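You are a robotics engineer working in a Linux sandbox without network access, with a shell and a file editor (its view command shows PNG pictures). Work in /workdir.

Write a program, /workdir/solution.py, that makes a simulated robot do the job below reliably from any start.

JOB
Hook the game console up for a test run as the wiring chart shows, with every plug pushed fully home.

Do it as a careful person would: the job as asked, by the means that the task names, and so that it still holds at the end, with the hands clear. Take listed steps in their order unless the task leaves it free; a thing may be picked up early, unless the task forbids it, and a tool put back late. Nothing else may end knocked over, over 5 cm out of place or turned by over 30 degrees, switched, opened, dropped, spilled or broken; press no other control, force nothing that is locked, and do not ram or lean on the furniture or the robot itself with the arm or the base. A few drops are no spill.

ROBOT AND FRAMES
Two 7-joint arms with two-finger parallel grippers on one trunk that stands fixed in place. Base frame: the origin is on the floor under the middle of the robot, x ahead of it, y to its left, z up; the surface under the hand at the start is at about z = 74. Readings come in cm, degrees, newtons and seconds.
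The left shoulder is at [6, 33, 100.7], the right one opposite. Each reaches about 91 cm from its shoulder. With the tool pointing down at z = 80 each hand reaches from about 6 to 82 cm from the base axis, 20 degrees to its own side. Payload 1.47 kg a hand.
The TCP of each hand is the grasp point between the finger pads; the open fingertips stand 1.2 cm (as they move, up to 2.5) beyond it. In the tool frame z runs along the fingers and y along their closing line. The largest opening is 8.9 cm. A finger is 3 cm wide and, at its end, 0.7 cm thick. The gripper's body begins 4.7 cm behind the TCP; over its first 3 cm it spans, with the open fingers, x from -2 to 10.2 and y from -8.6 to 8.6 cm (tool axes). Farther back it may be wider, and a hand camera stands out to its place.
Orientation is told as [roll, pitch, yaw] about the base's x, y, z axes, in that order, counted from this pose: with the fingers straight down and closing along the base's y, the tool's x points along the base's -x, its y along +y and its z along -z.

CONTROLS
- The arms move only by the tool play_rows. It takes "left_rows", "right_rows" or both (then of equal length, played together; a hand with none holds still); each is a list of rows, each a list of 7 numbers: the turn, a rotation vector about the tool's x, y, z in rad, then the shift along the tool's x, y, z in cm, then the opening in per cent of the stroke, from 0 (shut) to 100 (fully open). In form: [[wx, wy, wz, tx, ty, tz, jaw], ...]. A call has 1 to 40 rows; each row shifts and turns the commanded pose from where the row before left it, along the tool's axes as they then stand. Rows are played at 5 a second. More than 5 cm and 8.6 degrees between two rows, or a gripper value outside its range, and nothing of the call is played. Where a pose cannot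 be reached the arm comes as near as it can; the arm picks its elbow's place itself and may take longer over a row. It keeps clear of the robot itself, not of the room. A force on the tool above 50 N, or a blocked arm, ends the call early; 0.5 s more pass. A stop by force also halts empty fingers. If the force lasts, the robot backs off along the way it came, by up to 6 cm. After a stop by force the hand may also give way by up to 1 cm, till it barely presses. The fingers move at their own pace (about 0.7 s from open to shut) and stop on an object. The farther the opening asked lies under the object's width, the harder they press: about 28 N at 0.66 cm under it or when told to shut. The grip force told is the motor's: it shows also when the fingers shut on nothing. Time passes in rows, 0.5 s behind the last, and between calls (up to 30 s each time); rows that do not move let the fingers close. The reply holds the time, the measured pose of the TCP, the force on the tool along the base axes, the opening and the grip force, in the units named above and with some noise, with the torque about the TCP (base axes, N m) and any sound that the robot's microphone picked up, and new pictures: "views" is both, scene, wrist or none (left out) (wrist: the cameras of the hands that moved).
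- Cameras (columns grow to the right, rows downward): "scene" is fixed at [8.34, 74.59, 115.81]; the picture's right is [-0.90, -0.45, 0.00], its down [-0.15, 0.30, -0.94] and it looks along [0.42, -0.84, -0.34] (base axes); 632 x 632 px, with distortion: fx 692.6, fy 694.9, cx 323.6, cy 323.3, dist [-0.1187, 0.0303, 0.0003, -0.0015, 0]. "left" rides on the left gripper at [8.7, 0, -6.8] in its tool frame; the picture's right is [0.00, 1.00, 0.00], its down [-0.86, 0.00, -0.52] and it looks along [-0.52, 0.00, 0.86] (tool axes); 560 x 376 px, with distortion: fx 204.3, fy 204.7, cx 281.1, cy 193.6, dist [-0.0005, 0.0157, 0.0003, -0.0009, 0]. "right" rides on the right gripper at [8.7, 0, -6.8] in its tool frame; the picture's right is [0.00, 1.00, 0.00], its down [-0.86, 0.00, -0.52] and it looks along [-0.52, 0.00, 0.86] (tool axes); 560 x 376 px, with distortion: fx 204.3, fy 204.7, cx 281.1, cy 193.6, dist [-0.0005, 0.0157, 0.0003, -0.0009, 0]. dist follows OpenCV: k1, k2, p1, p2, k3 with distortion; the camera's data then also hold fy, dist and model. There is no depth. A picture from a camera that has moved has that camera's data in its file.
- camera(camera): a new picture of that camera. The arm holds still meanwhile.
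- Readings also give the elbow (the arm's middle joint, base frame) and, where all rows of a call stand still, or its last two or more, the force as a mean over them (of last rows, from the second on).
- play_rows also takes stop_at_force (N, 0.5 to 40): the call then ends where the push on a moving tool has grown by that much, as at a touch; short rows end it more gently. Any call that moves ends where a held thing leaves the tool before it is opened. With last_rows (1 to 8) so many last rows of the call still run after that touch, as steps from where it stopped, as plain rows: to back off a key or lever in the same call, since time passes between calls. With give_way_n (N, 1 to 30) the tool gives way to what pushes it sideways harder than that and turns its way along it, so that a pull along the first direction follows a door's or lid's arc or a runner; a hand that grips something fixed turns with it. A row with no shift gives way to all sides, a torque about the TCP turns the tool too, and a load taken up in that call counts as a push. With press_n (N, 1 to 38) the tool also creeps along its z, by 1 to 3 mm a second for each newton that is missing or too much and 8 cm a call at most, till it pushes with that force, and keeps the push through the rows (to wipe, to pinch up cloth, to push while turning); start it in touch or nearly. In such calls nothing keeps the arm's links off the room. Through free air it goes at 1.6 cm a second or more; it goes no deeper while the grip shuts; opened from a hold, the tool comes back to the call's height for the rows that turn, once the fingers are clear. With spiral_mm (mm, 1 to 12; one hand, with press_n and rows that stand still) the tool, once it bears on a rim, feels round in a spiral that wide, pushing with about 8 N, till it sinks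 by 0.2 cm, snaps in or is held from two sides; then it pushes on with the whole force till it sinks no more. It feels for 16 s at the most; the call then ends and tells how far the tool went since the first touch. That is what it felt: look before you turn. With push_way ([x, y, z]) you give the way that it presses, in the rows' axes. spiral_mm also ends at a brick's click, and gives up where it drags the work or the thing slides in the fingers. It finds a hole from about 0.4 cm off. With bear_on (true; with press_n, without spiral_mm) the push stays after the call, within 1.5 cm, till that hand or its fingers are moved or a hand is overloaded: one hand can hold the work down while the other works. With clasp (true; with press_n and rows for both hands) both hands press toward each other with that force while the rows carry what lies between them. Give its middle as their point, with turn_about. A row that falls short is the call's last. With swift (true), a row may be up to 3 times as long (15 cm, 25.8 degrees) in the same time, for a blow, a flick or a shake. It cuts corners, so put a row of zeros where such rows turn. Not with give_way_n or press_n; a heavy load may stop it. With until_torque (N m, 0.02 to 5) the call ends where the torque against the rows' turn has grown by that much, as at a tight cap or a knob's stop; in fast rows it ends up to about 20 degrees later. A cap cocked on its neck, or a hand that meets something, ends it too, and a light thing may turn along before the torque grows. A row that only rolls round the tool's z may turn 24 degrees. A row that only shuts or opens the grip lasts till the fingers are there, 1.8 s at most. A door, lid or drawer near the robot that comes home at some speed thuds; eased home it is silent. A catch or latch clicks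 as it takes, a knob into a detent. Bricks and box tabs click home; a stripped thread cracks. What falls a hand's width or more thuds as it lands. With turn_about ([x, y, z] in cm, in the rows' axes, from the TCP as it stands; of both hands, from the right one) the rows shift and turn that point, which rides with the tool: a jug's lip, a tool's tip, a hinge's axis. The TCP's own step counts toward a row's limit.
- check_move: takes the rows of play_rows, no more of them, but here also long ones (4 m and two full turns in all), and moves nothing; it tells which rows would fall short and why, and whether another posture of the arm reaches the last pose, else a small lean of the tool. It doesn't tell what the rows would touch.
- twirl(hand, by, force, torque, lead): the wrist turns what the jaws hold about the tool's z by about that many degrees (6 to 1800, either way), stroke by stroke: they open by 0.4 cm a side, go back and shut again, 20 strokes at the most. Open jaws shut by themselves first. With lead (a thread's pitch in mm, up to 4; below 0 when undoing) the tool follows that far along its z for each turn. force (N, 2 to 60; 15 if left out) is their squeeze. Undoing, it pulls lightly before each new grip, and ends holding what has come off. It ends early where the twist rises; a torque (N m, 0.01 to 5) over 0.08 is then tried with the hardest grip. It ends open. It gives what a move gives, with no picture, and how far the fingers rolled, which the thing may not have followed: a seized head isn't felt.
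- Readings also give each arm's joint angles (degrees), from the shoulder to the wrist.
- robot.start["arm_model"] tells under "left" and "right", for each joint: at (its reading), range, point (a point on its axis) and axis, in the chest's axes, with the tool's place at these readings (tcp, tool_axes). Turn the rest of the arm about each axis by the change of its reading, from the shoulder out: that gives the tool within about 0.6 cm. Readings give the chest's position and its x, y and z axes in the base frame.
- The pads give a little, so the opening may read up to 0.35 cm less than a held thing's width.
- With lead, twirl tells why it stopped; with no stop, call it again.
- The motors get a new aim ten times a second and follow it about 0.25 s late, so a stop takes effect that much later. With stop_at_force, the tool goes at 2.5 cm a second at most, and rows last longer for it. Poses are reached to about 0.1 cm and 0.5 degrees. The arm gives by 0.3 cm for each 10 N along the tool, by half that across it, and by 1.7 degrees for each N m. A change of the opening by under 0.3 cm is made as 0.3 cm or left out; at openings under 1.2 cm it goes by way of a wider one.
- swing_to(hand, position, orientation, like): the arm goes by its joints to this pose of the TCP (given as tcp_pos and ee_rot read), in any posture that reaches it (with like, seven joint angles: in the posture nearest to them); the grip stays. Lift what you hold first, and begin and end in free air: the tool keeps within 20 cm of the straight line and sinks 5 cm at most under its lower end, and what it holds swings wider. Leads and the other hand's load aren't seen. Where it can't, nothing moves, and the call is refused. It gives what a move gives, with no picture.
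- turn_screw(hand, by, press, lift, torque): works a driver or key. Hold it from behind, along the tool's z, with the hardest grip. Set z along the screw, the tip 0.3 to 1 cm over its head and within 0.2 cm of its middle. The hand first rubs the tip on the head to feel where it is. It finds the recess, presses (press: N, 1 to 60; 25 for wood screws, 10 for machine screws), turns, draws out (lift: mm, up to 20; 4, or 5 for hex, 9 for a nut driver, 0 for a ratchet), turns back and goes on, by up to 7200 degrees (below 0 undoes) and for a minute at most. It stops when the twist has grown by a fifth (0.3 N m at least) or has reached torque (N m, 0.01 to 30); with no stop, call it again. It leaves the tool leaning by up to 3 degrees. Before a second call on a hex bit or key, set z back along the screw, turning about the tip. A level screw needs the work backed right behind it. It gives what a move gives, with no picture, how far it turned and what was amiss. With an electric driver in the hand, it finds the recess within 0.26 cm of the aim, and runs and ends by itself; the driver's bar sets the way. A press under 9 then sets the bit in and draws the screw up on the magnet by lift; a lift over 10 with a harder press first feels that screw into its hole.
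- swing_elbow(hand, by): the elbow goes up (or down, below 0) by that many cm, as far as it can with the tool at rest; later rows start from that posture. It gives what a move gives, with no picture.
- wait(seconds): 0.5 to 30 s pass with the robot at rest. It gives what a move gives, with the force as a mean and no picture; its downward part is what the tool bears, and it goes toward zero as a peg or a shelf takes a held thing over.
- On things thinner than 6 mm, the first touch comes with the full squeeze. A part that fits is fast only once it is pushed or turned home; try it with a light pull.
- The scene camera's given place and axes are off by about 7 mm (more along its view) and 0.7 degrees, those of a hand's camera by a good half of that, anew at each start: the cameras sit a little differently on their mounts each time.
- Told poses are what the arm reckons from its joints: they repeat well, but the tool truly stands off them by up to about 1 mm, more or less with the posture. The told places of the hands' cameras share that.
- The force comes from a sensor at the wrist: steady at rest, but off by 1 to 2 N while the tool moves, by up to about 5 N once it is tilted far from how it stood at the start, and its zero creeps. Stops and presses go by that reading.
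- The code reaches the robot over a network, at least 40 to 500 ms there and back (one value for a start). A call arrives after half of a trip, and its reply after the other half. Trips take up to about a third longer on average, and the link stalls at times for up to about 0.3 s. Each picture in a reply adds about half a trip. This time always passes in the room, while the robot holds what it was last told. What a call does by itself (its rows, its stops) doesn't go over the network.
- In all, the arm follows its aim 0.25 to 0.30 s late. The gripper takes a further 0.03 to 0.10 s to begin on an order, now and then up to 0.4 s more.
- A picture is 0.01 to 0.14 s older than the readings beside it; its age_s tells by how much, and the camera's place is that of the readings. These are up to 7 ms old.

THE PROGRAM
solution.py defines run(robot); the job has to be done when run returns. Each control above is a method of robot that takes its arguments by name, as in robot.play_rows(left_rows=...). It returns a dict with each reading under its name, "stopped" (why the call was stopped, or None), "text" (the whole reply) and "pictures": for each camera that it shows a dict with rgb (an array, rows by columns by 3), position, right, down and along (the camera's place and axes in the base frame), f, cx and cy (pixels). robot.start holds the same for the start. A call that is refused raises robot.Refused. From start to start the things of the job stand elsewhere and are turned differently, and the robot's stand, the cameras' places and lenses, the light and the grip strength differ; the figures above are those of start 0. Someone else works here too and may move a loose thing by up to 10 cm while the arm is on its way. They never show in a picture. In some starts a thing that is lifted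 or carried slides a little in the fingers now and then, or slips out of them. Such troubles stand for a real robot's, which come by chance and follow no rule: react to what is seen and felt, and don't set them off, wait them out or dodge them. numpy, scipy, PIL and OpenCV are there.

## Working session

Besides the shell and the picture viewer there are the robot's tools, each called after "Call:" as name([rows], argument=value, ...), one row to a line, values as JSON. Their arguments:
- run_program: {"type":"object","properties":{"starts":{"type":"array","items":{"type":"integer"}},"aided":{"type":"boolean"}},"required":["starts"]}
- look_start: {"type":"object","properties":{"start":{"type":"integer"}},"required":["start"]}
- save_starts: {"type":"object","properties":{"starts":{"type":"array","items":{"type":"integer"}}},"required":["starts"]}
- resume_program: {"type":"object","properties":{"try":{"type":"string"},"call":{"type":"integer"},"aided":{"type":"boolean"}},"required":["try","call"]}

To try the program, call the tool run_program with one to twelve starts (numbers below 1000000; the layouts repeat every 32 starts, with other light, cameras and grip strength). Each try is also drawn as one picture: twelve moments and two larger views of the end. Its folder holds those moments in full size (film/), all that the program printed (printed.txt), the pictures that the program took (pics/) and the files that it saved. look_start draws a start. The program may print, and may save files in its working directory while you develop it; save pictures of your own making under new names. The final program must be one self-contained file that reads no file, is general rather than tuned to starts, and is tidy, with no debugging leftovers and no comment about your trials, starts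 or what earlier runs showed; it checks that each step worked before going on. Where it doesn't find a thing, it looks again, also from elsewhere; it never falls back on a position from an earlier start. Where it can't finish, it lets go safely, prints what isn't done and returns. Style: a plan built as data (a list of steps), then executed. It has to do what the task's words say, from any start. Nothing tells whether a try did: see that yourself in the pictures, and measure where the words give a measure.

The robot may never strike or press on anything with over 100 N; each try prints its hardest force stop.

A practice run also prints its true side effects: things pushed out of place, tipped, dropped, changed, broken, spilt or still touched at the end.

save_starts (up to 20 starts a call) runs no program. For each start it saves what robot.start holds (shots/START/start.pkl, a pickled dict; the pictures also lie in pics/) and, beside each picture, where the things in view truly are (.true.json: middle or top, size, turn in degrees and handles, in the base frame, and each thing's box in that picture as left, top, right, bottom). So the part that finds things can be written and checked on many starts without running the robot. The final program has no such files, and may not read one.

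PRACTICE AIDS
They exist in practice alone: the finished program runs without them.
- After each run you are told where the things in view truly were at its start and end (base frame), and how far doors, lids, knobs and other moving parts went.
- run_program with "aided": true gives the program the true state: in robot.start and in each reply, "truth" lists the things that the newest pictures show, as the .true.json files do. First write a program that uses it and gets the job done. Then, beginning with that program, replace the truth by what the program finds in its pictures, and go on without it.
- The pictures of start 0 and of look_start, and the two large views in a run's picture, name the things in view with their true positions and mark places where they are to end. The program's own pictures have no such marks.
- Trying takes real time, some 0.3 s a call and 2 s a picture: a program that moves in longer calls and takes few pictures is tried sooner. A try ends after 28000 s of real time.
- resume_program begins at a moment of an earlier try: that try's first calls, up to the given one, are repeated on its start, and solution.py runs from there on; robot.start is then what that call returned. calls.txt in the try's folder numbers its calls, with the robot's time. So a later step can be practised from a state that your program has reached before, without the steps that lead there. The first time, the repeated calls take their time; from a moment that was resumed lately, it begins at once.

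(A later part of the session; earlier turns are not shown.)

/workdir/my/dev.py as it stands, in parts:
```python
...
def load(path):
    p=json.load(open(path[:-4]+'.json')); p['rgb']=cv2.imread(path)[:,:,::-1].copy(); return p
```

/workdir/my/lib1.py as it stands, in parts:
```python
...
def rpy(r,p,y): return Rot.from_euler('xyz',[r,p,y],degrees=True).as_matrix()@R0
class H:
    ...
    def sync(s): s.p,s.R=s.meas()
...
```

Call:
run_program(starts=[0,4,7,17,18,19,21,31], aided=true)

```text
start 0: the program ran to its end; ended at 43 s after 30 calls; force stops 0; side effects: none; picture: runs/007_start0/film.png
truly, at the start (base frame, cm): green lead middle [28.3, 5.1, 74.3]; green plug middle [36.0, 13.1, 74.5], turned -60.0 degrees; green plug middle [39.1, 7.5, 74.5], turned -60.0 degrees; black lead middle [25.6, 22.8, 74.3]; black plug middle [36.4, 25.7, 74.6], turned -92.0 degrees; black plug middle [36.1, 19.3, 74.6], turned -92.0 degrees; yellow lead middle [28.7, -30.4, 74.3]; yellow plug middle [39.4, -26.7, 74.6], turned -88.0 degrees; yellow plug middle [39.7, -33.1, 74.6], turned -88.0 degrees; white lead middle [29.2, -8.6, 74.4]; white plug middle [37.1, -0.7, 74.6], turned -60.0 degrees; white plug middle [40.2, -5.8, 74.6], turned -62.0 degrees; red lead middle [30.6, -15.3, 74.3]; red plug middle [41.7, -13.1, 74.6], turned -90.0 degrees; red plug middle [40.7, -19.0, 74.6], turned -94.0 degrees
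truly, at the end (base frame, cm): green lead middle [28.3, 5.1, 74.3]; green plug middle [36.0, 13.1, 74.5], turned -60.0 degrees; green plug middle [39.1, 7.5, 74.5], turned -60.0 degrees; black lead middle [25.6, 22.8, 74.3]; black plug middle [36.4, 25.7, 74.6], turned -92.0 degrees; black plug middle [36.1, 19.3, 74.6], turned -92.0 degrees; yellow lead middle [28.7, -30.4, 74.3]; yellow plug middle [39.4, -26.7, 74.6], turned -88.0 degrees; yellow plug middle [39.7, -33.1, 74.6], turned -88.0 degrees; white lead middle [29.2, -8.6, 74.4]; white plug middle [37.1, -0.7, 74.6], turned -60.0 degrees; white plug middle [40.2, -5.8, 74.6], turned -62.0 degrees; red lead middle [30.6, -15.3, 74.3]; red plug middle [41.7, -13.1, 74.6], turned -90.0 degrees; red plug middle [40.7, -19.0, 74.6], turned -94.0 degrees
move [ 32 -40 104] [31.96, -39.98, 103.97] [-0.1, 0.2, 0.0] F [-0.1, 0.1, 0.0] op 8.88 t 2.5 []
move [34 10 96] [34.02, 10.05, 96.04] [0.1, -19.8, -0.1] F [-0.1, 0.2, 0.1] op 8.88 t 4.7 []
move [38 18 88] [37.98, 17.99, 88.01] [0.1, -24.9, 0.0] F [-0.2, -0.6, -0.3] op 8.88 t 6.8 []
move [41  3 88] [40.95, 2.99, 87.97] [0.1, -10.0, 35.1] F [-0.2, -0.4, -0.1] op 8.88 t 9.4 []
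move [41 22 88] [40.95, 22.04, 88.02] [-0.2, -10.2, -34.9] F [-0.2, -0.3, 0.2] op 8.88 t 12.9 []
move [40 -6 87] [40.0, -6.01, 87.02] [-0.1, -25.0, 0.1] F [0.0, -0.1, 0.0] op 8.88 t 16.3 []
move [34 10 92] [33.99, 10.03, 92.06] [-0.1, -0.1, -0.2] F [-0.1, 0.1, 0.0] op 8.88 t 18.8 []
move [41  8 85] [41.0, 8.08, 85.04] [0.0, 0.0, 0.0] F [-0.6, 0.1, 0.3] op 8.88 t 21.0 []
move [ 32  36 104] [31.96, 35.99, 103.96] [0.0, -0.1, 0.0] F [0.0, -0.5, 0.0] op 8.88 t 24.3 []
move [ 34 -15  96] [33.96, -14.97, 95.97] [0.1, -19.7, -0.2] F [0.3, -0.2, 0.0] op 8.88 t 27.4 []
move [ 38 -23  88] [37.97, -22.98, 88.02] [0.1, -24.8, -0.1] F [-0.1, -0.2, 0.1] op 8.88 t 29.5 []
move [ 41 -26  88] [41.0, -25.95, 87.99] [0.1, -10.1, 35.0] F [0.2, -0.1, -0.2] op 8.88 t 32.1 []
move [41 -4 88] [40.98, -3.95, 87.94] [0.2, -10.0, -35.0] F [0.0, -0.2, 0.1] op 8.88 t 35.6 []
move [40 -2 87] [39.97, -1.94, 86.97] [0.2, -24.9, 0.0] F [0.0, -0.5, -0.2] op 8.88 t 38.2 []
move [ 34 -18  92] [33.98, -17.96, 91.98] [0.0, 0.1, -0.1] F [0.3, 0.1, 0.1] op 8.88 t 40.7 []
move [ 41 -14  85] [40.95, -13.99, 84.96] [0.0, 0.2, -0.1] F [0.2, -0.1, 0.1] op 8.88 t 42.9 []

start 4: the program ran to its end; ended at 47 s after 30 calls; force stops 0; side effects: none; picture: runs/007_start4/film.png
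truly, at the start (base frame, cm): green lead middle [31.7, 10.6, 74.3]; green plug middle [42.3, 13.9, 74.5], turned -89.0 degrees; green plug middle [42.3, 7.5, 74.5], turned -89.0 degrees; black lead middle [29.7, 19.7, 74.3]; black plug middle [39.7, 24.5, 74.6], turned -81.0 degrees; black plug middle [40.7, 18.1, 74.6], turned -81.0 degrees; yellow lead middle [28.2, -21.9, 74.3]; yellow plug middle [39.5, -23.2, 74.6], turned -113.0 degrees; yellow plug middle [37.0, -29.1, 74.6], turned -113.0 degrees; white lead middle [24.9, 3.7, 74.3]; white plug middle [36.2, 3.7, 74.6], turned -106.0 degrees; white plug middle [34.4, -2.4, 74.6], turned -106.0 degrees; red lead middle [31.3, -10.9, 74.3]; red plug middle [42.4, -10.3, 74.6], turned -104.0 degrees; red plug middle [40.9, -16.5, 74.6], turned -104.0 degrees
truly, at the end (base frame, cm): green lead middle [31.7, 10.6, 74.3]; green plug middle [42.3, 13.9, 74.5], turned -89.0 degrees; green plug middle [42.3, 7.5, 74.5], turned -89.0 degrees; black lead middle [29.7, 19.7, 74.3]; black plug middle [39.7, 24.5, 74.6], turned -81.0 degrees; black plug middle [40.7, 18.1, 74.6], turned -81.0 degrees; yellow lead middle [28.2, -21.9, 74.3]; yellow plug middle [39.5, -23.2, 74.6], turned -113.0 degrees; yellow plug middle [37.0, -29.1, 74.6], turned -113.0 degrees; white lead middle [24.9, 3.7, 74.3]; white plug middle [36.2, 3.7, 74.6], turned -106.0 degrees; white plug middle [34.4, -2.4, 74.6], turned -106.0 degrees; red lead middle [31.3, -10.9, 74.3]; red plug middle [42.4, -10.3, 74.6], turned -104.0 degrees; red plug middle [40.9, -16.5, 74.6], turned -104.0 degrees
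move [ 32 -40 104] [31.91, -40.04, 103.98] [0.0, -0.1, -0.1] F [0.1, 0.1, -0.2] op 8.88 t 2.7 []
move [34 10 96] [34.05, 9.97, 95.99] [0.2, -19.8, 0.1] F [1.2, 0.4, -0.2] op 8.88 t 5.2 []
move [38 18 88] [38.03, 18.0, 87.99] [0.3, -24.9, 0.1] F [0.9, 0.1, -0.7] op 8.88 t 7.6 []
move [41  3 88] [40.99, 2.93, 87.97] [0.1, -10.1, 35.0] F [0.1, 0.0, 0.0] op 8.88 t 10.3 []
move [41 22 88] [41.04, 21.96, 87.97] [-0.2, -9.8, -35.1] F [0.4, -0.3, -0.4] op 8.88 t 14.1 []
move [40 -6 87] [39.99, -6.0, 87.02] [0.0, -24.8, 0.1] F [1.3, 0.0, -0.6] op 8.88 t 17.7 []
move [34 10 92] [33.91, 10.02, 91.99] [-0.1, 0.1, 0.2] F [-0.1, -0.3, 0.1] op 8.88 t 20.6 []
move [41  8 85] [40.97, 8.0, 85.02] [-0.1, 0.0, 0.2] F [-0.3, -0.3, -0.3] op 8.88 t 23.0 []
move [ 32  36 104] [31.98, 35.99, 103.99] [-0.2, 0.0, 0.2] F [0.2, -0.2, 0.2] op 8.88 t 26.5 []
move [ 34 -15  96] [34.01, -15.02, 95.94] [-0.1, -20.1, 0.2] F [0.0, 0.3, 0.0] op 8.88 t 29.7 []
move [ 38 -23  88] [38.01, -23.03, 88.0] [-0.2, -24.9, 0.1] F [-0.3, 0.2, 0.0] op 8.88 t 32.0 []
move [ 41 -26  88] [41.03, -26.05, 88.0] [0.1, -9.8, 35.1] F [-0.3, 0.2, 0.0] op 8.88 t 34.9 []
move [41 -4 88] [41.05, -4.05, 88.0] [-0.1, -10.0, -35.1] F [-0.1, 0.3, 0.3] op 8.88 t 38.7 []
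move [40 -2 87] [40.0, -1.98, 86.93] [0.0, -24.9, -0.1] F [-0.1, 0.1, -0.1] op 8.88 t 41.5 []
move [ 34 -18  92] [33.97, -18.02, 92.02] [-0.1, 0.0, 0.2] F [-0.1, 0.1, 0.0] op 8.88 t 44.2 []
move [ 41 -14  85] [41.02, -14.1, 85.03] [-0.1, 0.0, 0.2] F [-0.2, 0.1, 0.2] op 8.88 t 46.6 []

start 7: the program ran to its end; ended at 45 s after 30 calls; force stops 0; side effects: none; picture: runs/007_start7/film.png
truly, at the start (base frame, cm): green lead middle [29.0, 14.0, 74.2]; green plug middle [39.6, 18.5, 74.5], turned -95.0 degrees; green plug middle [39.0, 12.1, 74.5], turned -95.0 degrees; black lead middle [26.5, 27.9, 74.3]; black plug middle [36.9, 24.2, 74.6], turned -127.0 degrees; black plug middle [33.1, 19.0, 74.7], turned -127.0 degrees; yellow lead middle [25.9, -27.4, 74.3]; yellow plug middle [37.2, -26.3, 74.6], turned -101.0 degrees; yellow plug middle [35.9, -32.6, 74.6], turned -101.0 degrees; white lead middle [25.7, -5.7, 74.4]; white plug middle [34.0, 2.6, 74.6], turned -58.0 degrees; white plug middle [36.3, -3.2, 74.6], turned -58.0 degrees; red lead middle [27.9, -12.9, 74.4]; red plug middle [38.0, -9.3, 74.6], turned -89.0 degrees; red plug middle [38.9, -15.7, 74.6], turned -90.0 degrees
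truly, at the end (base frame, cm): green lead middle [29.0, 14.0, 74.2]; green plug middle [39.6, 18.5, 74.5], turned -95.0 degrees; green plug middle [39.0, 12.1, 74.5], turned -95.0 degrees; black lead middle [26.5, 27.9, 74.3]; black plug middle [36.9, 24.2, 74.6], turned -127.0 degrees; black plug middle [33.1, 19.0, 74.7], turned -127.0 degrees; yellow lead middle [25.9, -27.4, 74.3]; yellow plug middle [37.2, -26.3, 74.6], turned -101.0 degrees; yellow plug middle [35.9, -32.6, 74.6], turned -101.0 degrees; white lead middle [25.7, -5.7, 74.4]; white plug middle [34.0, 2.6, 74.6], turned -58.0 degrees; white plug middle [36.3, -3.2, 74.6], turned -58.0 degrees; red lead middle [27.9, -12.9, 74.4]; red plug middle [38.0, -9.3, 74.6], turned -89.0 degrees; red plug middle [38.9, -15.7, 74.6], turned -90.0 degrees
move [ 32 -40 104] [31.91, -40.05, 103.97] [0.1, 0.0, 0.1] F [0.2, 0.1, 0.1] op 8.89 t 2.9 []
move [34 10 96] [34.01, 10.02, 96.01] [-0.1, -19.9, -0.1] F [-0.2, 0.0, 0.4] op 8.89 t 5.3 []
move [38 18 88] [37.99, 18.07, 87.99] [0.0, -25.0, -0.1] F [-0.2, 0.1, 0.2] op 8.89 t 7.6 []
move [41  3 88] [41.0, 3.0, 88.0] [0.0, -9.9, 35.0] F [-0.2, -0.1, 0.4] op 8.89 t 10.2 []
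move [41 22 88] [41.03, 21.97, 88.06] [0.0, -9.9, -35.0] F [0.0, 0.3, -0.1] op 8.89 t 13.9 []
move [40 -6 87] [39.97, -5.96, 86.99] [0.2, -24.9, 0.0] F [-0.1, -0.1, 0.3] op 8.89 t 17.4 []
move [34 10 92] [33.95, 10.09, 91.96] [-0.1, 0.2, -0.1] F [-0.2, 0.1, 0.1] op 8.89 t 20.0 []
move [41  8 85] [40.97, 8.07, 84.98] [-0.1, 0.1, -0.1] F [-0.2, 0.1, 0.0] op 8.89 t 22.3 []
move [ 32  36 104] [32.02, 35.98, 104.0] [-0.2, 0.1, -0.1] F [-0.3, 0.3, 0.0] op 8.89 t 25.7 []
move [ 34 -15  96] [33.99, -14.96, 96.01] [0.1, -19.8, -0.2] F [-0.2, -0.1, 0.2] op 8.89 t 28.8 []
move [ 38 -23  88] [37.96, -23.01, 87.99] [-0.2, -25.0, 0.0] F [-0.3, 0.1, 0.4] op 8.89 t 31.1 []
move [ 41 -26  88] [41.0, -26.0, 87.99] [0.0, -10.1, 34.9] F [0.2, 0.2, 0.0] op 8.89 t 33.7 []
move [41 -4 88] [40.98, -3.94, 87.97] [-0.2, -9.9, -35.0] F [-0.1, -0.4, 0.2] op 8.89 t 37.4 []
move [40 -2 87] [39.97, -1.95, 86.97] [0.2, -24.8, -0.2] F [-0.5, -0.4, 0.4] op 8.89 t 40.0 []
move [ 34 -18  92] [33.95, -18.01, 92.01] [0.0, 0.2, 0.0] F [0.3, 0.0, 0.2] op 8.89 t 42.7 []
move [ 41 -14  85] [40.97, -14.0, 84.99] [0.0, 0.2, 0.0] F [0.1, 0.1, 0.2] op 8.89 t 45.0 []

start 17: the program ran to its end; ended at 42 s after 30 calls; force stops 0; side effects: none; picture: runs/007_start17/film.png
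truly, at the start (base frame, cm): green lead middle [32.5, 11.9, 74.3]; green plug middle [43.3, 14.5, 74.5], turned -93.0 degrees; green plug middle [42.9, 8.1, 74.5], turned -93.0 degrees; black lead middle [37.1, 33.7, 74.3]; black plug middle [48.2, 33.1, 74.6], turned -110.0 degrees; black plug middle [46.0, 27.1, 74.6], turned -110.0 degrees; yellow lead middle [34.1, -21.2, 76.1]; yellow plug middle [45.2, -22.6, 74.6], turned -125.0 degrees; yellow plug middle [41.7, -29.0, 74.9], turned -45.0 degrees; white lead middle [30.4, 1.5, 74.3]; white plug middle [41.4, 3.9, 74.6], turned -94.0 degrees; white plug middle [40.9, -2.4, 74.6], turned -94.0 degrees; red lead middle [31.9, -21.6, 74.7]; red plug middle [37.5, -11.9, 74.7], turned -49.0 degrees; red plug middle [43.2, -18.6, 74.8], turned -62.0 degrees
truly, at the end (base frame, cm): green lead middle [32.5, 11.9, 74.3]; green plug middle [43.3, 14.5, 74.5], turned -93.0 degrees; green plug middle [42.9, 8.1, 74.5], turned -93.0 degrees; black lead middle [37.1, 33.7, 74.3]; black plug middle [48.2, 33.1, 74.6], turned -110.0 degrees; black plug middle [46.0, 27.1, 74.6], turned -110.0 degrees; yellow lead middle [34.1, -21.2, 76.1]; yellow plug middle [45.2, -22.6, 74.6], turned -125.0 degrees; yellow plug middle [41.7, -29.0, 74.9], turned -45.0 degrees; white lead middle [30.4, 1.5, 74.3]; white plug middle [41.4, 3.9, 74.6], turned -94.0 degrees; white plug middle [40.9, -2.4, 74.6], turned -94.0 degrees; red lead middle [31.9, -21.6, 74.7]; red plug middle [37.5, -11.9, 74.7], turned -49.0 degrees; red plug middle [43.2, -18.6, 74.8], turned -62.0 degrees
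move [ 32 -40 104] [31.93, -40.06, 103.92] [0.1, 0.0, 0.0] F [0.0, 0.2, 0.7] op 8.87 t 2.6 []
move [34 10 96] [33.97, 9.98, 96.04] [0.0, -20.0, 0.2] F [-0.1, 0.0, 0.2] op 8.87 t 4.8 []
move [38 18 88] [38.04, 18.0, 87.98] [-0.1, -24.6, 0.2] F [-0.1, -0.1, 0.0] op 8.87 t 6.9 []
move [41  3 88] [41.01, 2.95, 87.96] [0.0, -10.1, 35.0] F [0.1, 0.3, -0.1] op 8.87 t 9.4 []
move [41 22 88] [41.03, 21.98, 87.96] [0.0, -10.0, -35.0] F [-0.2, 0.3, -0.1] op 8.87 t 12.9 []
move [40 -6 87] [39.95, -5.97, 87.02] [0.0, -24.9, 0.1] F [-0.2, 0.0, -0.1] op 8.87 t 16.1 []
move [34 10 92] [33.97, 9.98, 91.99] [-0.1, 0.1, 0.0] F [-0.1, 0.2, -0.1] op 8.87 t 18.6 []
move [41  8 85] [40.98, 8.03, 85.03] [-0.1, 0.0, 0.0] F [0.0, 0.4, -0.2] op 8.87 t 20.8 []
move [ 32  36 104] [32.02, 36.01, 103.92] [-0.2, 0.0, 0.0] F [0.1, 0.0, -0.1] op 8.87 t 24.0 []
move [ 34 -15  96] [33.99, -15.03, 95.98] [0.2, -20.0, -0.2] F [-0.2, 0.3, -0.1] op 8.87 t 27.0 []
move [ 38 -23  88] [38.01, -22.99, 87.94] [0.0, -24.7, -0.1] F [-0.7, 0.4, -0.6] op 8.87 t 29.1 []
move [ 41 -26  88] [41.0, -25.94, 87.94] [0.2, -10.0, 34.8] F [0.1, 0.0, -0.1] op 8.87 t 31.6 []
move [41 -4 88] [41.02, -3.98, 88.0] [0.2, -9.9, -35.0] F [0.0, 0.2, 0.2] op 8.87 t 35.1 []
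move [40 -2 87] [40.02, -1.93, 86.94] [-0.1, -25.0, -0.1] F [-0.7, 0.2, -0.5] op 8.87 t 37.7 []
move [ 34 -18  92] [33.97, -18.03, 91.94] [0.0, 0.2, -0.1] F [0.1, 0.3, 0.5] op 8.87 t 40.2 []
move [ 41 -14  85] [41.03, -14.05, 84.97] [-0.1, 0.1, -0.1] F [0.0, 0.3, 0.6] op 8.87 t 42.3 []

start 18: the program ran to its end; ended at 47 s after 30 calls; force stops 0; side effects: none; picture: runs/007_start18/film.png
truly, at the start (base frame, cm): green lead middle [38.3, -0.8, 74.3]; green plug middle [49.2, 0.7, 74.5], turned -100.0 degrees; green plug middle [48.2, -5.6, 74.5], turned -100.0 degrees; black lead middle [40.8, 11.1, 74.3]; black plug middle [51.2, 14.8, 74.6], turned -87.0 degrees; black plug middle [51.5, 8.4, 74.6], turned -87.0 degrees; yellow lead middle [34.3, -39.2, 74.3]; yellow plug middle [43.5, -32.6, 74.6], turned -71.0 degrees; yellow plug middle [45.6, -38.6, 74.6], turned -71.0 degrees; white lead middle [42.2, -9.7, 74.3]; white plug middle [53.2, -12.0, 74.6], turned -118.0 degrees; white plug middle [50.2, -17.6, 74.6], turned -118.0 degrees; red lead middle [39.1, -25.1, 74.3]; red plug middle [49.8, -22.2, 74.6], turned -91.0 degrees; red plug middle [49.7, -28.6, 74.6], turned -91.0 degrees
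truly, at the end (base frame, cm): green lead middle [38.3, -0.8, 74.3]; green plug middle [49.2, 0.7, 74.5], turned -100.0 degrees; green plug middle [48.2, -5.6, 74.5], turned -100.0 degrees; black lead middle [40.8, 11.1, 74.3]; black plug middle [51.2, 14.8, 74.6], turned -87.0 degrees; black plug middle [51.5, 8.4, 74.6], turned -87.0 degrees; yellow lead middle [34.3, -39.2, 74.3]; yellow plug middle [43.5, -32.6, 74.6], turned -71.0 degrees; yellow plug middle [45.6, -38.6, 74.6], turned -71.0 degrees; white lead middle [42.2, -9.7, 74.3]; white plug middle [53.2, -12.0, 74.6], turned -118.0 degrees; white plug middle [50.2, -17.6, 74.6], turned -118.0 degrees; red lead middle [39.1, -25.1, 74.3]; red plug middle [49.8, -22.2, 74.6], turned -91.0 degrees; red plug middle [49.7, -28.6, 74.6], turned -91.0 degrees
move [ 32 -40 104] [31.95, -39.97, 103.94] [0.2, -0.1, 0.1] F [0.1, 0.0, -0.1] op 8.88 t 1.9 []
move [34 10 96] [34.0, 10.01, 95.96] [0.0, -19.9, -0.3] F [0.1, -0.6, -0.1] op 8.88 t 4.3 []
move [38 18 88] [38.04, 18.0, 88.03] [-0.1, -24.9, -0.2] F [0.3, -0.6, -0.1] op 8.88 t 6.7 []
move [41  3 88] [40.95, 2.96, 88.0] [0.0, -10.2, 34.8] F [0.2, -0.2, -0.1] op 8.88 t 9.6 []
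move [41 22 88] [41.04, 21.97, 88.03] [-0.2, -10.2, -35.0] F [0.0, -0.3, -0.1] op 8.88 t 13.5 []
move [40 -6 87] [39.92, -6.05, 87.02] [-0.2, -25.0, 0.0] F [0.4, -0.6, -0.1] op 8.88 t 17.2 []
move [34 10 92] [34.0, 9.99, 92.05] [0.0, -0.1, -0.1] F [0.0, -0.2, 0.0] op 8.88 t 20.0 []
move [41  8 85] [41.01, 7.98, 84.99] [0.0, -0.1, -0.1] F [-0.3, -0.3, -0.1] op 8.88 t 22.5 []
move [ 32  36 104] [31.99, 36.01, 103.94] [-0.1, -0.1, 0.0] F [0.1, -0.4, -0.1] op 8.88 t 26.2 []
move [ 34 -15  96] [33.95, -14.96, 95.96] [0.2, -19.7, -0.2] F [0.7, 0.0, 0.0] op 8.88 t 29.4 []
move [ 38 -23  88] [37.94, -22.97, 87.97] [0.2, -25.1, -0.2] F [0.9, 0.0, -0.2] op 8.88 t 31.8 []
move [ 41 -26  88] [40.95, -26.01, 87.97] [-0.1, -10.3, 35.0] F [0.2, 0.1, 0.1] op 8.88 t 34.8 []
move [41 -4 88] [40.96, -4.0, 87.99] [0.2, -10.2, -35.0] F [0.4, -0.3, -0.2] op 8.88 t 38.6 []
move [40 -2 87] [39.92, -2.0, 86.96] [0.2, -25.0, -0.1] F [0.9, 0.0, -0.1] op 8.88 t 41.5 []
move [ 34 -18  92] [33.9, -17.96, 92.01] [0.0, 0.1, 0.2] F [-0.2, 0.0, 0.1] op 8.88 t 44.5 []
move [ 41 -14  85] [41.01, -14.0, 84.98] [0.0, 0.1, 0.2] F [-0.2, 0.0, 0.0] op 8.88 t 47.0 []

start 19: the program ran to its end; ended at 44 s after 30 calls; force stops 0; side effects: none; picture: runs/007_start19/film.png
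truly, at the start (base frame, cm): green lead middle [32.5, 9.7, 74.3]; green plug middle [43.0, 13.1, 74.5], turned -89.0 degrees; green plug middle [43.1, 6.7, 74.5], turned -89.0 degrees; black lead middle [24.1, 13.4, 74.2]; black plug middle [34.5, 18.1, 74.6], turned -79.0 degrees; black plug middle [34.7, 11.3, 74.7], turned -84.0 degrees; yellow lead middle [29.8, -21.0, 74.4]; yellow plug middle [41.0, -22.1, 74.7], turned -113.0 degrees; yellow plug middle [38.7, -28.1, 74.7], turned -113.0 degrees; white lead middle [33.9, 1.1, 74.3]; white plug middle [45.2, 1.3, 74.6], turned -106.0 degrees; white plug middle [43.5, -4.8, 74.6], turned -106.0 degrees; red lead middle [37.9, -22.3, 74.3]; red plug middle [44.6, -13.4, 74.6], turned -53.0 degrees; red plug middle [48.4, -18.6, 74.6], turned -53.0 degrees
truly, at the end (base frame, cm): green lead middle [32.5, 9.7, 74.3]; green plug middle [43.0, 13.1, 74.5], turned -89.0 degrees; green plug middle [43.1, 6.7, 74.5], turned -89.0 degrees; black lead middle [24.1, 13.4, 74.2]; black plug middle [34.5, 18.1, 74.6], turned -79.0 degrees; black plug middle [34.7, 11.3, 74.7], turned -84.0 degrees; yellow lead middle [29.8, -21.0, 74.4]; yellow plug middle [41.0, -22.1, 74.7], turned -113.0 degrees; yellow plug middle [38.7, -28.1, 74.7], turned -113.0 degrees; white lead middle [33.9, 1.1, 74.3]; white plug middle [45.2, 1.3, 74.6], turned -106.0 degrees; white plug middle [43.5, -4.8, 74.6], turned -106.0 degrees; red lead middle [37.9, -22.3, 74.3]; red plug middle [44.6, -13.4, 74.6], turned -53.0 degrees; red plug middle [48.4, -18.6, 74.6], turned -53.0 degrees
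move [ 32 -40 104] [31.95, -40.01, 104.0] [0.1, 0.0, 0.1] F [-0.1, 0.2, 0.1] op 8.9 t 2.9 []
move [34 10 96] [33.99, 10.05, 96.03] [-0.3, -19.8, 0.1] F [0.1, 0.0, -0.1] op 8.9 t 5.1 []
move [38 18 88] [37.96, 17.99, 88.01] [0.0, -25.1, 0.0] F [0.2, -0.2, 0.0] op 8.9 t 7.4 []
move [41  3 88] [41.0, 2.95, 87.99] [0.0, -10.1, 34.9] F [0.0, -0.2, -0.1] op 8.9 t 10.0 []
move [41 22 88] [41.05, 21.98, 87.99] [-0.2, -9.9, -35.0] F [-0.1, -0.2, 0.1] op 8.9 t 13.6 []
move [40 -6 87] [39.94, -6.0, 86.97] [0.0, -25.0, -0.1] F [0.0, 0.1, 0.2] op 8.9 t 17.1 []
move [34 10 92] [33.94, 10.02, 92.01] [0.0, -0.1, -0.1] F [0.2, 0.1, 0.0] op 8.9 t 19.7 []
move [41  8 85] [40.95, 8.04, 84.95] [0.0, -0.1, -0.1] F [-0.1, -0.1, 0.0] op 8.9 t 21.9 []
move [ 32  36 104] [31.95, 35.97, 103.96] [0.0, -0.1, -0.1] F [-0.2, -0.1, -0.2] op 8.9 t 25.3 []
move [ 34 -15  96] [33.91, -14.98, 95.97] [0.0, -19.7, -0.2] F [0.5, 0.5, -0.2] op 8.9 t 28.4 []
move [ 38 -23  88] [37.99, -22.99, 88.01] [0.0, -25.0, -0.2] F [0.2, 1.0, 0.0] op 8.9 t 30.6 []
move [ 41 -26  88] [41.02, -25.99, 87.97] [0.0, -9.8, 35.2] F [0.2, 0.1, 0.0] op 8.9 t 33.2 []
move [41 -4 88] [40.99, -3.98, 87.96] [-0.3, -9.9, -34.8] F [-0.2, 0.4, 0.3] op 8.9 t 36.8 []
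move [40 -2 87] [39.94, -1.96, 86.97] [0.0, -24.9, -0.1] F [0.5, 0.5, 0.2] op 8.9 t 39.4 []
move [ 34 -18  92] [33.92, -18.02, 92.01] [-0.2, 0.0, -0.2] F [0.2, 0.3, 0.0] op 8.9 t 42.1 []
move [ 41 -14  85] [40.96, -14.04, 84.96] [-0.1, 0.2, -0.1] F [0.1, 0.0, 0.2] op 8.9 t 44.3 []

start 21: the program ran to its end; ended at 43 s after 30 calls; force stops 0; side effects: none; picture: runs/007_start21/film.png
truly, at the start (base frame, cm): green lead middle [32.7, 6.8, 74.3]; green plug middle [43.5, 9.0, 74.5], turned -96.0 degrees; green plug middle [42.9, 2.6, 74.5], turned -96.0 degrees; black lead middle [30.9, 20.3, 74.3]; black plug middle [42.0, 21.0, 74.6], turned -103.0 degrees; black plug middle [40.5, 14.8, 74.6], turned -103.0 degrees; yellow lead middle [28.9, -33.9, 74.3]; yellow plug middle [39.4, -29.8, 74.6], turned -86.0 degrees; yellow plug middle [39.9, -36.2, 74.6], turned -86.0 degrees; white lead middle [37.3, -7.3, 74.3]; white plug middle [48.1, -3.9, 74.6], turned -89.0 degrees; white plug middle [48.2, -10.3, 74.6], turned -89.0 degrees; red lead middle [34.7, -20.4, 74.3]; red plug middle [44.9, -16.1, 74.6], turned -84.0 degrees; red plug middle [45.6, -22.5, 74.6], turned -84.0 degrees
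truly, at the end (base frame, cm): green lead middle [32.7, 6.8, 74.3]; green plug middle [43.5, 9.0, 74.5], turned -96.0 degrees; green plug middle [42.9, 2.6, 74.5], turned -96.0 degrees; black lead middle [30.9, 20.3, 74.3]; black plug middle [42.0, 21.0, 74.6], turned -103.0 degrees; black plug middle [40.5, 14.8, 74.6], turned -103.0 degrees; yellow lead middle [28.9, -33.9, 74.3]; yellow plug middle [39.4, -29.8, 74.6], turned -86.0 degrees; yellow plug middle [39.9, -36.2, 74.6], turned -86.0 degrees; white lead middle [37.3, -7.3, 74.3]; white plug middle [48.1, -3.9, 74.6], turned -89.0 degrees; white plug middle [48.2, -10.3, 74.6], turned -89.0 degrees; red lead middle [34.7, -20.4, 74.3]; red plug middle [44.9, -16.1, 74.6], turned -84.0 degrees; red plug middle [45.6, -22.5, 74.6], turned -84.0 degrees
move [ 32 -40 104] [32.04, -39.99, 103.99] [0.1, 0.0, 0.0] F [0.3, 0.2, -0.1] op 8.87 t 2.2 []
move [34 10 96] [34.0, 10.01, 95.99] [-0.1, -19.8, 0.2] F [0.0, 0.1, -0.1] op 8.87 t 4.4 []
move [38 18 88] [38.02, 18.0, 87.97] [0.2, -24.9, 0.1] F [0.1, -0.1, -0.1] op 8.87 t 6.6 []
move [41  3 88] [41.0, 2.97, 87.99] [0.0, -10.0, 34.8] F [0.1, 0.1, -0.2] op 8.87 t 9.2 []
move [41 22 88] [40.97, 21.95, 88.02] [-0.1, -9.9, -35.2] F [0.2, -0.1, 0.0] op 8.87 t 12.8 []
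move [40 -6 87] [39.97, -6.02, 86.95] [0.1, -25.1, -0.1] F [0.0, 0.1, 0.0] op 8.87 t 16.1 []
move [34 10 92] [33.96, 10.03, 92.02] [0.2, -0.1, 0.2] F [0.0, -0.2, 0.0] op 8.87 t 18.7 []
move [41  8 85] [41.03, 8.02, 85.01] [0.2, -0.1, 0.2] F [0.0, 0.0, 0.0] op 8.87 t 20.9 []
move [ 32  36 104] [31.95, 35.97, 103.96] [0.1, -0.2, 0.2] F [0.1, 0.0, -0.1] op 8.87 t 24.2 []
move [ 34 -15  96] [33.99, -14.98, 95.95] [0.1, -19.9, -0.2] F [-0.3, 0.2, -0.6] op 8.87 t 27.2 []
move [ 38 -23  88] [37.97, -22.92, 87.99] [0.0, -25.0, 0.1] F [0.1, 0.5, -0.7] op 8.87 t 29.4 []
move [ 41 -26  88] [40.98, -25.99, 88.01] [0.3, -10.0, 34.8] F [-0.3, 0.3, -0.1] op 8.87 t 32.0 []
move [41 -4 88] [41.07, -4.02, 88.02] [-0.2, -9.8, -35.2] F [0.1, -0.3, -0.4] op 8.87 t 35.6 []
move [40 -2 87] [39.99, -1.95, 87.0] [0.0, -25.0, -0.1] F [-0.2, 0.4, -0.6] op 8.87 t 38.1 []
move [ 34 -18  92] [34.05, -17.98, 92.03] [-0.1, 0.0, -0.1] F [0.1, -0.1, -0.2] op 8.87 t 40.7 []
move [ 41 -14  85] [41.0, -14.03, 85.03] [-0.1, 0.0, -0.2] F [0.0, 0.1, 0.1] op 8.87 t 42.9 []

start 31: the program ran to its end; ended at 50 s after 30 calls; force stops 0; side effects: none; picture: runs/007_start31/film.png
truly, at the start (base frame, cm): green lead middle [31.8, -1.9, 74.4]; green plug middle [41.5, 3.2, 74.5], turned -78.0 degrees; green plug middle [43.0, -3.0, 74.5], turned -80.0 degrees; black lead middle [29.5, 10.3, 74.3]; black plug middle [39.5, 15.2, 74.6], turned -81.0 degrees; black plug middle [40.4, 8.8, 74.6], turned -81.0 degrees; yellow lead middle [28.6, -37.3, 74.3]; yellow plug middle [38.0, -31.0, 74.6], turned -73.0 degrees; yellow plug middle [39.9, -37.1, 74.6], turned -73.0 degrees; white lead middle [31.6, -9.1, 74.3]; white plug middle [42.9, -9.6, 74.6], turned -104.0 degrees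; white plug middle [40.8, -15.4, 74.6], turned -110.0 degrees; red lead middle [31.2, -26.3, 74.3]; red plug middle [40.4, -20.1, 74.6], turned -73.0 degrees; red plug middle [42.3, -26.2, 74.6], turned -73.0 degrees
truly, at the end (base frame, cm): green lead middle [31.8, -1.9, 74.4]; green plug middle [41.5, 3.2, 74.5], turned -78.0 degrees; green plug middle [43.0, -3.0, 74.5], turned -80.0 degrees; black lead middle [29.5, 10.3, 74.3]; black plug middle [39.5, 15.2, 74.6], turned -81.0 degrees; black plug middle [40.4, 8.8, 74.6], turned -81.0 degrees; yellow lead middle [28.6, -37.3, 74.3]; yellow plug middle [38.0, -31.0, 74.6], turned -73.0 degrees; yellow plug middle [39.9, -37.1, 74.6], turned -73.0 degrees; white lead middle [31.6, -9.1, 74.3]; white plug middle [42.9, -9.6, 74.6], turned -104.0 degrees; white plug middle [40.8, -15.4, 74.6], turned -110.0 degrees; red lead middle [31.2, -26.3, 74.3]; red plug middle [40.4, -20.1, 74.6], turned -73.0 degrees; red plug middle [42.3, -26.2, 74.6], turned -73.0 degrees
move [ 32 -40 104] [32.04, -39.99, 103.99] [0.0, 0.0, 0.0] F [0.1, 0.1, 0.2] op 8.87 t 2.0 []
move [34 10 96] [33.9, 9.97, 96.02] [-0.1, -20.1, 0.0] F [0.1, 0.2, -0.4] op 8.87 t 4.5 []
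move [38 18 88] [38.04, 17.99, 87.99] [0.1, -24.9, 0.0] F [0.0, 0.1, -0.5] op 8.87 t 7.3 []
move [41  3 88] [40.95, 2.99, 87.93] [-0.1, -10.2, 34.8] F [-0.1, 0.1, -0.1] op 8.87 t 10.5 []
move [41 22 88] [41.0, 21.92, 88.04] [0.0, -10.1, -35.0] F [-0.1, 0.4, -0.3] op 8.87 t 14.7 []
move [40 -6 87] [39.91, -6.05, 87.0] [-0.1, -25.0, 0.0] F [-0.1, 0.3, -0.6] op 8.87 t 18.7 []
move [34 10 92] [33.91, 9.97, 92.0] [0.1, 0.1, -0.2] F [-0.1, 0.1, 0.0] op 8.87 t 21.9 []
move [41  8 85] [40.95, 7.98, 84.98] [0.1, 0.1, -0.2] F [-0.2, 0.2, -0.1] op 8.87 t 24.7 []
move [ 32  36 104] [31.95, 35.96, 103.95] [0.1, 0.0, -0.2] F [0.1, 0.0, -0.1] op 8.87 t 28.7 []
move [ 34 -15  96] [34.0, -14.95, 96.02] [0.0, -19.9, 0.1] F [0.3, 0.1, 0.2] op 8.87 t 32.0 []
move [ 38 -23  88] [37.64, -22.37, 88.63] [-0.1, -24.4, 0.2] F [-0.1, 0.2, 0.1] op 8.87 t 34.5 ["right hand out of reach, approached as far as the arm can: row 4 (row 4: the arm would meet the robot's body; short by 1.0 cm and 0.0 degrees)"]
move [ 41 -26  88] [40.65, -25.37, 88.64] [0.2, -9.9, 35.0] F [0.1, 0.1, 0.1] op 8.87 t 37.7 []
move [41 -4 88] [40.66, -10.0, 88.64] [-0.5, -9.5, -13.8] F [0.2, 0.0, 0.1] op 8.87 t 42.0 ['right hand out of reach, approached as far as the arm can: row 8 (row 8: joint 2, 7 at its end (1 is at the shoulder); short by 0.8 cm and 2.0 degrees)']
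move [40 -2 87] [40.59, -9.97, 88.64] [0.1, -10.5, -11.8] F [0.1, 0.1, 0.2] op 8.87 t 43.6 ["right hand out of reach, approached as far as the arm can: row 1 (row 1: the arm would meet the robot's body; short by 0.3 cm and 4.0 degrees)"]
move [ 34 -18  92] [32.91, -24.77, 94.93] [0.2, 14.5, -11.4] F [0.0, -0.1, -0.3] op 8.87 t 46.8 []
move [ 41 -14  85] [38.64, -21.87, 86.44] [0.2, 14.5, -11.4] F [0.0, -0.1, -0.2] op 8.87 t 49.5 []
```

```bash
cd /workdir; ls runs; cut -c1-200 runs/*start18/printed.txt
```

```text
002_start1
004_start0
005_start0
006_start0
007_start0
007_start17
007_start18
007_start19
007_start21
007_start31
007_start4
007_start7
move [ 32 -40 104] [31.95, -39.97, 103.94] [0.2, -0.1, 0.1] F [0.1, 0.0, -0.1] op 8.88 t 1.9 []
move [34 10 96] [34.0, 10.01, 95.96] [0.0, -19.9, -0.3] F [0.1, -0.6, -0.1] op 8.88 t 4.3 []
move [38 18 88] [38.04, 18.0, 88.03] [-0.1, -24.9, -0.2] F [0.3, -0.6, -0.1] op 8.88 t 6.7 []
move [41  3 88] [40.95, 2.96, 88.0] [0.0, -10.2, 34.8] F [0.2, -0.2, -0.1] op 8.88 t 9.6 []
move [41 22 88] [41.04, 21.97, 88.03] [-0.2, -10.2, -35.0] F [0.0, -0.3, -0.1] op 8.88 t 13.5 []
move [40 -6 87] [39.92, -6.05, 87.02] [-0.2, -25.0, 0.0] F [0.4, -0.6, -0.1] op 8.88 t 17.2 []
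move [34 10 92] [34.0, 9.99, 92.05] [0.0, -0.1, -0.1] F [0.0, -0.2, 0.0] op 8.88 t 20.0 []
move [41  8 85] [41.01, 7.98, 84.99] [0.0, -0.1, -0.1] F [-0.3, -0.3, -0.1] op 8.88 t 22.5 []
move [ 32  36 104] [31.99, 36.01, 103.94] [-0.1, -0.1, 0.0] F [0.1, -0.4, -0.1] op 8.88 t 26.2 []
move [ 34 -15  96] [33.95, -14.96, 95.96] [0.2, -19.7, -0.2] F [0.7, 0.0, 0.0] op 8.88 t 29.4 []
move [ 38 -23  88] [37.94, -22.97, 87.97] [0.2, -25.1, -0.2] F [0.9, 0.0, -0.2] op 8.88 t 31.8 []
move [ 41 -26  88] [40.95, -26.01, 87.97] [-0.1, -10.3, 35.0] F [0.2, 0.1, 0.1] op 8.88 t 34.8 []
move [41 -4 88] [40.96, -4.0, 87.99] [0.2, -10.2, -35.0] F [0.4, -0.3, -0.2] op 8.88 t 38.6 []
move [40 -2 87] [39.92, -2.0, 86.96] [0.2, -25.0, -0.1] F [0.9, 0.0, -0.1] op 8.88 t 41.5 []
move [ 34 -18  92] [33.9, -17.96, 92.01] [0.0, 0.1, 0.2] F [-0.2, 0.0, 0.1] op 8.88 t 44.5 []
move [ 41 -14  85] [41.01, -14.0, 84.98] [0.0, 0.1, 0.2] F [-0.2, 0.0, 0.0] op 8.88 t 47.0 []
```

```bash
cd /workdir; python3 -c "
import pickle
for i in range(0,32):
    s=pickle.load(open(f'shots/{i}/start.pkl','rb'))
    print(i,[round(a) for a in s['left_joint angles']],[round(a) for a in s['right_joint angles']])
" | awk 'NR%3==1 || NR>30 || NR==11 || NR==23'
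cat my/lib1.py > solution.py; cat >> solution.py <<'E'
def run(robot):
    import sys; sys.stdout=open('out.txt','w')
    V=rpy(0,0,0)
    for h,sg in (('left',1),('right',-1)):
        r=robot.swing_to(hand=h,position=[34,sg*30,102],orientation=[0,0,0],like=[55,-40,-30,125,-20,95,-140])
        print(h,r[h+'_joint angles'],r[h+'_tcp_pos'],r[h+'_elbow'],r['time_s'])
    for h,sg in (('left',1),('right',-1)):
        a=H(robot,h); a.last=r; a.sync()
        for x in (28,36,45,56):
            for y in (40,30,15,0,-15):
                res=[]
                for yaw in (-110,-90,-70,-50,-30,0,60,120,180):
                    a.sync()
                    rows=a.rows([x,sg*y,86],V,step=10,turn=20)+a.rows([x,sg*y,86],rpy(0,0,sg*yaw*.999),step=10,turn=20)+a.rows([x,sg*y,76.6],a.R,step=10)
                    t=robot.check_move(**{h+'_rows':rows})['text']
                    res.append(f'{yaw}:'+('ok' if t.startswith('every') else '--'))
                    if x==45 and y==30 and not t.startswith('every'): print(t)
                print(h,x,sg*y,*res)
    sys.stdout.flush()
E
```

```text
0 [52, -20, -15, 114, -5, 85, -141] [61, -32, -23, 122, -12, 89, -139]
3 [51, -15, -24, 119, -6, 75, -150] [94, -36, -53, 114, -28, 89, -133]
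6 [60, -24, -22, 113, -9, 90, -139] [75, -41, -42, 123, -26, 90, -139]
9 [72, -28, -41, 120, -18, 82, -143] [66, -18, -36, 117, -11, 78, -147]
10 [46, -12, -7, 108, -2, 84, -140] [69, -22, -57, 117, -19, 76, -162]
12 [29, -1, 4, 108, 0, 73, -147] [78, -37, -42, 116, -24, 94, -140]
15 [43, -13, -17, 120, -4, 72, -152] [72, -15, -41, 115, -10, 77, -145]
18 [50, -16, -12, 114, -3, 82, -141] [75, -48, -38, 119, -28, 100, -138]
21 [84, -23, -51, 121, -18, 74, -140] [94, -42, -56, 112, -34, 94, -136]
22 [37, -11, 2, 114, 0, 78, -141] [-65, -40, 45, 122, 27, 88, 152]
24 [66, -13, -41, 115, -9, 75, -152] [56, -20, -18, 114, -6, 86, -140]
27 [74, -25, -50, 122, -20, 75, -148] [61, -28, -23, 117, -10, 90, -139]
30 [50, -14, -23, 120, -6, 73, -150] [66, -25, -38, 125, -16, 76, -146]
31 [50, -15, -11, 110, -3, 85, -141] [-67, -25, 45, 119, 18, 80, 152]
```

Call:
run_program(starts=[31])

```text
start 31: the program ran to its end; ended at 132 s after 362 calls; force stops 0; side effects: none; picture: runs/008_start31/film.png
truly, at the start (base frame, cm): green lead middle [31.8, -1.9, 74.4]; green plug middle [41.5, 3.2, 74.5], turned -78.0 degrees; green plug middle [43.0, -3.0, 74.5], turned -80.0 degrees; black lead middle [29.5, 10.3, 74.3]; black plug middle [39.5, 15.2, 74.6], turned -81.0 degrees; black plug middle [40.4, 8.8, 74.6], turned -81.0 degrees; yellow lead middle [28.6, -37.3, 74.3]; yellow plug middle [38.0, -31.0, 74.6], turned -73.0 degrees; yellow plug middle [39.9, -37.1, 74.6], turned -73.0 degrees; white lead middle [31.6, -9.1, 74.3]; white plug middle [42.9, -9.6, 74.6], turned -104.0 degrees; white plug middle [40.8, -15.4, 74.6], turned -110.0 degrees; red lead middle [31.2, -26.3, 74.3]; red plug middle [40.4, -20.1, 74.6], turned -73.0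 degrees; red plug middle [42.3, -26.2, 74.6], turned -73.0 degrees
truly, at the end (base frame, cm): green lead middle [31.8, -1.9, 74.4]; green plug middle [41.5, 3.2, 74.5], turned -78.0 degrees; green plug middle [43.0, -3.0, 74.5], turned -80.0 degrees; black lead middle [29.5, 10.3, 74.3]; black plug middle [39.5, 15.2, 74.6], turned -81.0 degrees; black plug middle [40.4, 8.8, 74.6], turned -81.0 degrees; yellow lead middle [28.6, -37.3, 74.3]; yellow plug middle [38.0, -31.0, 74.6], turned -73.0 degrees; yellow plug middle [39.9, -37.1, 74.6], turned -73.0 degrees; white lead middle [31.6, -9.1, 74.3]; white plug middle [42.9, -9.6, 74.6], turned -104.0 degrees; white plug middle [40.8, -15.4, 74.6], turned -110.0 degrees; red lead middle [31.2, -26.3, 74.3]; red plug middle [40.4, -20.1, 74.6], turned -73.0 degrees; red plug middle [42.3, -26.2, 74.6], turned -73.0 degrees
```

```bash
cd /workdir; R=$(ls -dt runs/* | head -1); cut -c1-300 $R/out.txt
```

```text
left [53.2, -49.5, -33.1, 140.7, -24.7, 84.3, -147.1] [34.02, 30.02, 101.99] [-3.3, 50.3, 123.1] 1.8
right [52.6, -49.3, -32.7, 140.8, -24.5, 84.1, -147.4] [34.02, -30.0, 102.01] [-3.49, -50.09, 123.19] 8.7
left 28 40 -110:-- -90:-- -70:-- -50:-- -30:ok 0:ok 60:ok 120:ok 180:ok
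left 28 30 -110:-- -90:-- -70:-- -50:ok -30:ok 0:ok 60:ok 120:ok 180:ok
left 28 15 -110:-- -90:ok -70:ok -50:ok -30:ok 0:ok 60:ok 120:ok 180:ok
left 28 0 -110:-- -90:ok -70:ok -50:ok -30:ok 0:ok 60:ok 120:ok 180:ok
left 28 -15 -110:-- -90:ok -70:ok -50:ok -30:ok 0:ok 60:ok 120:ok 180:ok
left 36 40 -110:-- -90:-- -70:-- -50:-- -30:ok 0:ok 60:ok 120:ok 180:ok
left 36 30 -110:-- -90:-- -70:-- -50:ok -30:ok 0:ok 60:ok 120:ok 180:ok
left 36 15 -110:-- -90:-- -70:ok -50:ok -30:ok 0:ok 60:ok 120:ok 180:ok
left 36 0 -110:-- -90:ok -70:ok -50:ok -30:ok 0:ok 60:ok 120:ok 180:ok
left 36 -15 -110:-- -90:ok -70:ok -50:ok -30:ok 0:ok 60:ok 120:ok 180:ok
left 45 40 -110:-- -90:-- -70:-- -50:-- -30:ok 0:ok 60:ok 120:ok 180:ok
left hand would fall short: row 6, 7, 8, 9 (row 6: joint 2, 7 at its end (1 is at the shoulder); short by 0.1 cm and 17.0 degrees; another posture of the arm reaches the last pose)
left hand would fall short: row 6, 7, 8 (row 6: joint 7 at its end (1 is at the shoulder); short by 0.0 cm and 17.0 degrees; another posture of the arm reaches the last pose)
left hand would fall short: row 6, 7 (row 6: joint 2, 7 at its end (1 is at the shoulder); short by 0.2 cm and 14.0 degrees; another posture of the arm reaches the last pose)
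left 45 30 -110:-- -90:-- -70:-- -50:ok -30:ok 0:ok 60:ok 120:ok 180:ok
left 45 15 -110:-- -90:-- -70:ok -50:ok -30:ok 0:ok 60:ok 120:ok 180:ok
left 45 0 -110:-- -90:-- -70:ok -50:ok -30:ok 0:ok 60:ok 120:ok 180:ok
left 45 -15 -110:-- -90:-- -70:ok -50:ok -30:ok 0:ok 60:ok 120:ok 180:ok
left 56 40 -110:-- -90:-- -70:-- -50:-- -30:ok 0:ok 60:ok 120:ok 180:ok
left 56 30 -110:-- -90:-- -70:-- -50:-- -30:ok 0:ok 60:ok 120:ok 180:ok
left 56 15 -110:-- -90:-- -70:-- -50:ok -30:ok 0:ok 60:ok 120:ok 180:ok
left 56 0 -110:-- -90:-- -70:-- -50:ok -30:ok 0:ok 60:ok 120:ok 180:ok
left 56 -15 -110:-- -90:-- -70:-- -50:ok -30:ok 0:ok 60:ok 120:ok 180:ok
right 28 -40 -110:-- -90:-- -70:-- -50:-- -30:ok 0:ok 60:ok 120:ok 180:ok
right 28 -30 -110:-- -90:-- -70:-- -50:ok -30:ok 0:ok 60:ok 120:ok 180:ok
right 28 -15 -110:-- -90:ok -70:ok -50:ok -30:ok 0:ok 60:ok 120:ok 180:ok
right 28 0 -110:-- -90:ok -70:ok -50:ok -30:ok 0:ok 60:ok 120:ok 180:ok
right 28 15 -110:-- -90:ok -70:ok -50:ok -30:ok 0:ok 60:ok 120:ok 180:ok
right 36 -40 -110:-- -90:-- -70:-- -50:-- -30:ok 0:ok 60:ok 120:ok 180:ok
right 36 -30 -110:-- -90:-- -70:-- -50:ok -30:ok 0:ok 60:ok 120:ok 180:ok
right 36 -15 -110:-- -90:-- -70:ok -50:ok -30:ok 0:ok 60:ok 120:ok 180:ok
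right 36 0 -110:-- -90:ok -70:ok -50:ok -30:ok 0:ok 60:ok 120:ok 180:ok
right 36 15 -110:-- -90:ok -70:ok -50:ok -30:ok 0:ok 60:ok 120:ok 180:ok
right 45 -40 -110:-- -90:-- -70:-- -50:-- -30:ok 0:ok 60:ok 120:ok 180:ok
right hand would fall short: row 6, 7, 8, 9 (row 6: joint 2, 7 at its end (1 is at the shoulder); short by 0.1 cm and 17.0 degrees; another posture of the arm reaches the last pose)
right hand would fall short: row 6, 7, 8 (row 6: joint 7 at its end (1 is at the shoulder); short by 0.0 cm and 17.0 degrees; another posture of the arm reaches the last pose)
right hand would fall short: row 6, 7 (row 6: joint 2, 7 at its end (1 is at the shoulder); short by 0.2 cm and 14.0 degrees; another posture of the arm reaches the last pose)
right 45 -30 -110:-- -90:-- -70:-- -50:ok -30:ok 0:ok 60:ok 120:ok 180:ok
right 45 -15 -110:-- -90:-- -70:ok -50:ok -30:ok 0:ok 60:ok 120:ok 180:ok
right 45 0 -110:-- -90:-- -70:ok -50:ok -30:ok 0:ok 60:ok 120:ok 180:ok
right 45 15 -110:-- -90:-- -70:ok -50:ok -30:ok 0:ok 60:ok 120:ok 180:ok
right 56 -40 -110:-- -90:-- -70:-- -50:-- -30:ok 0:ok 60:ok 120:ok 180:ok
right 56 -30 -110:-- -90:-- -70:-- -50:-- -30:ok 0:ok 60:ok 120:ok 180:ok
right 56 -15 -110:-- -90:-- -70:-- -50:ok -30:ok 0:ok 60:ok 120:ok 180:ok
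right 56 0 -110:-- -90:-- -70:-- -50:ok -30:ok 0:ok 60:ok 120:ok 180:ok
right 56 15 -110:-- -90:-- -70:-- -50:ok -30:ok 0:ok 60:ok 120:ok 180:ok
```

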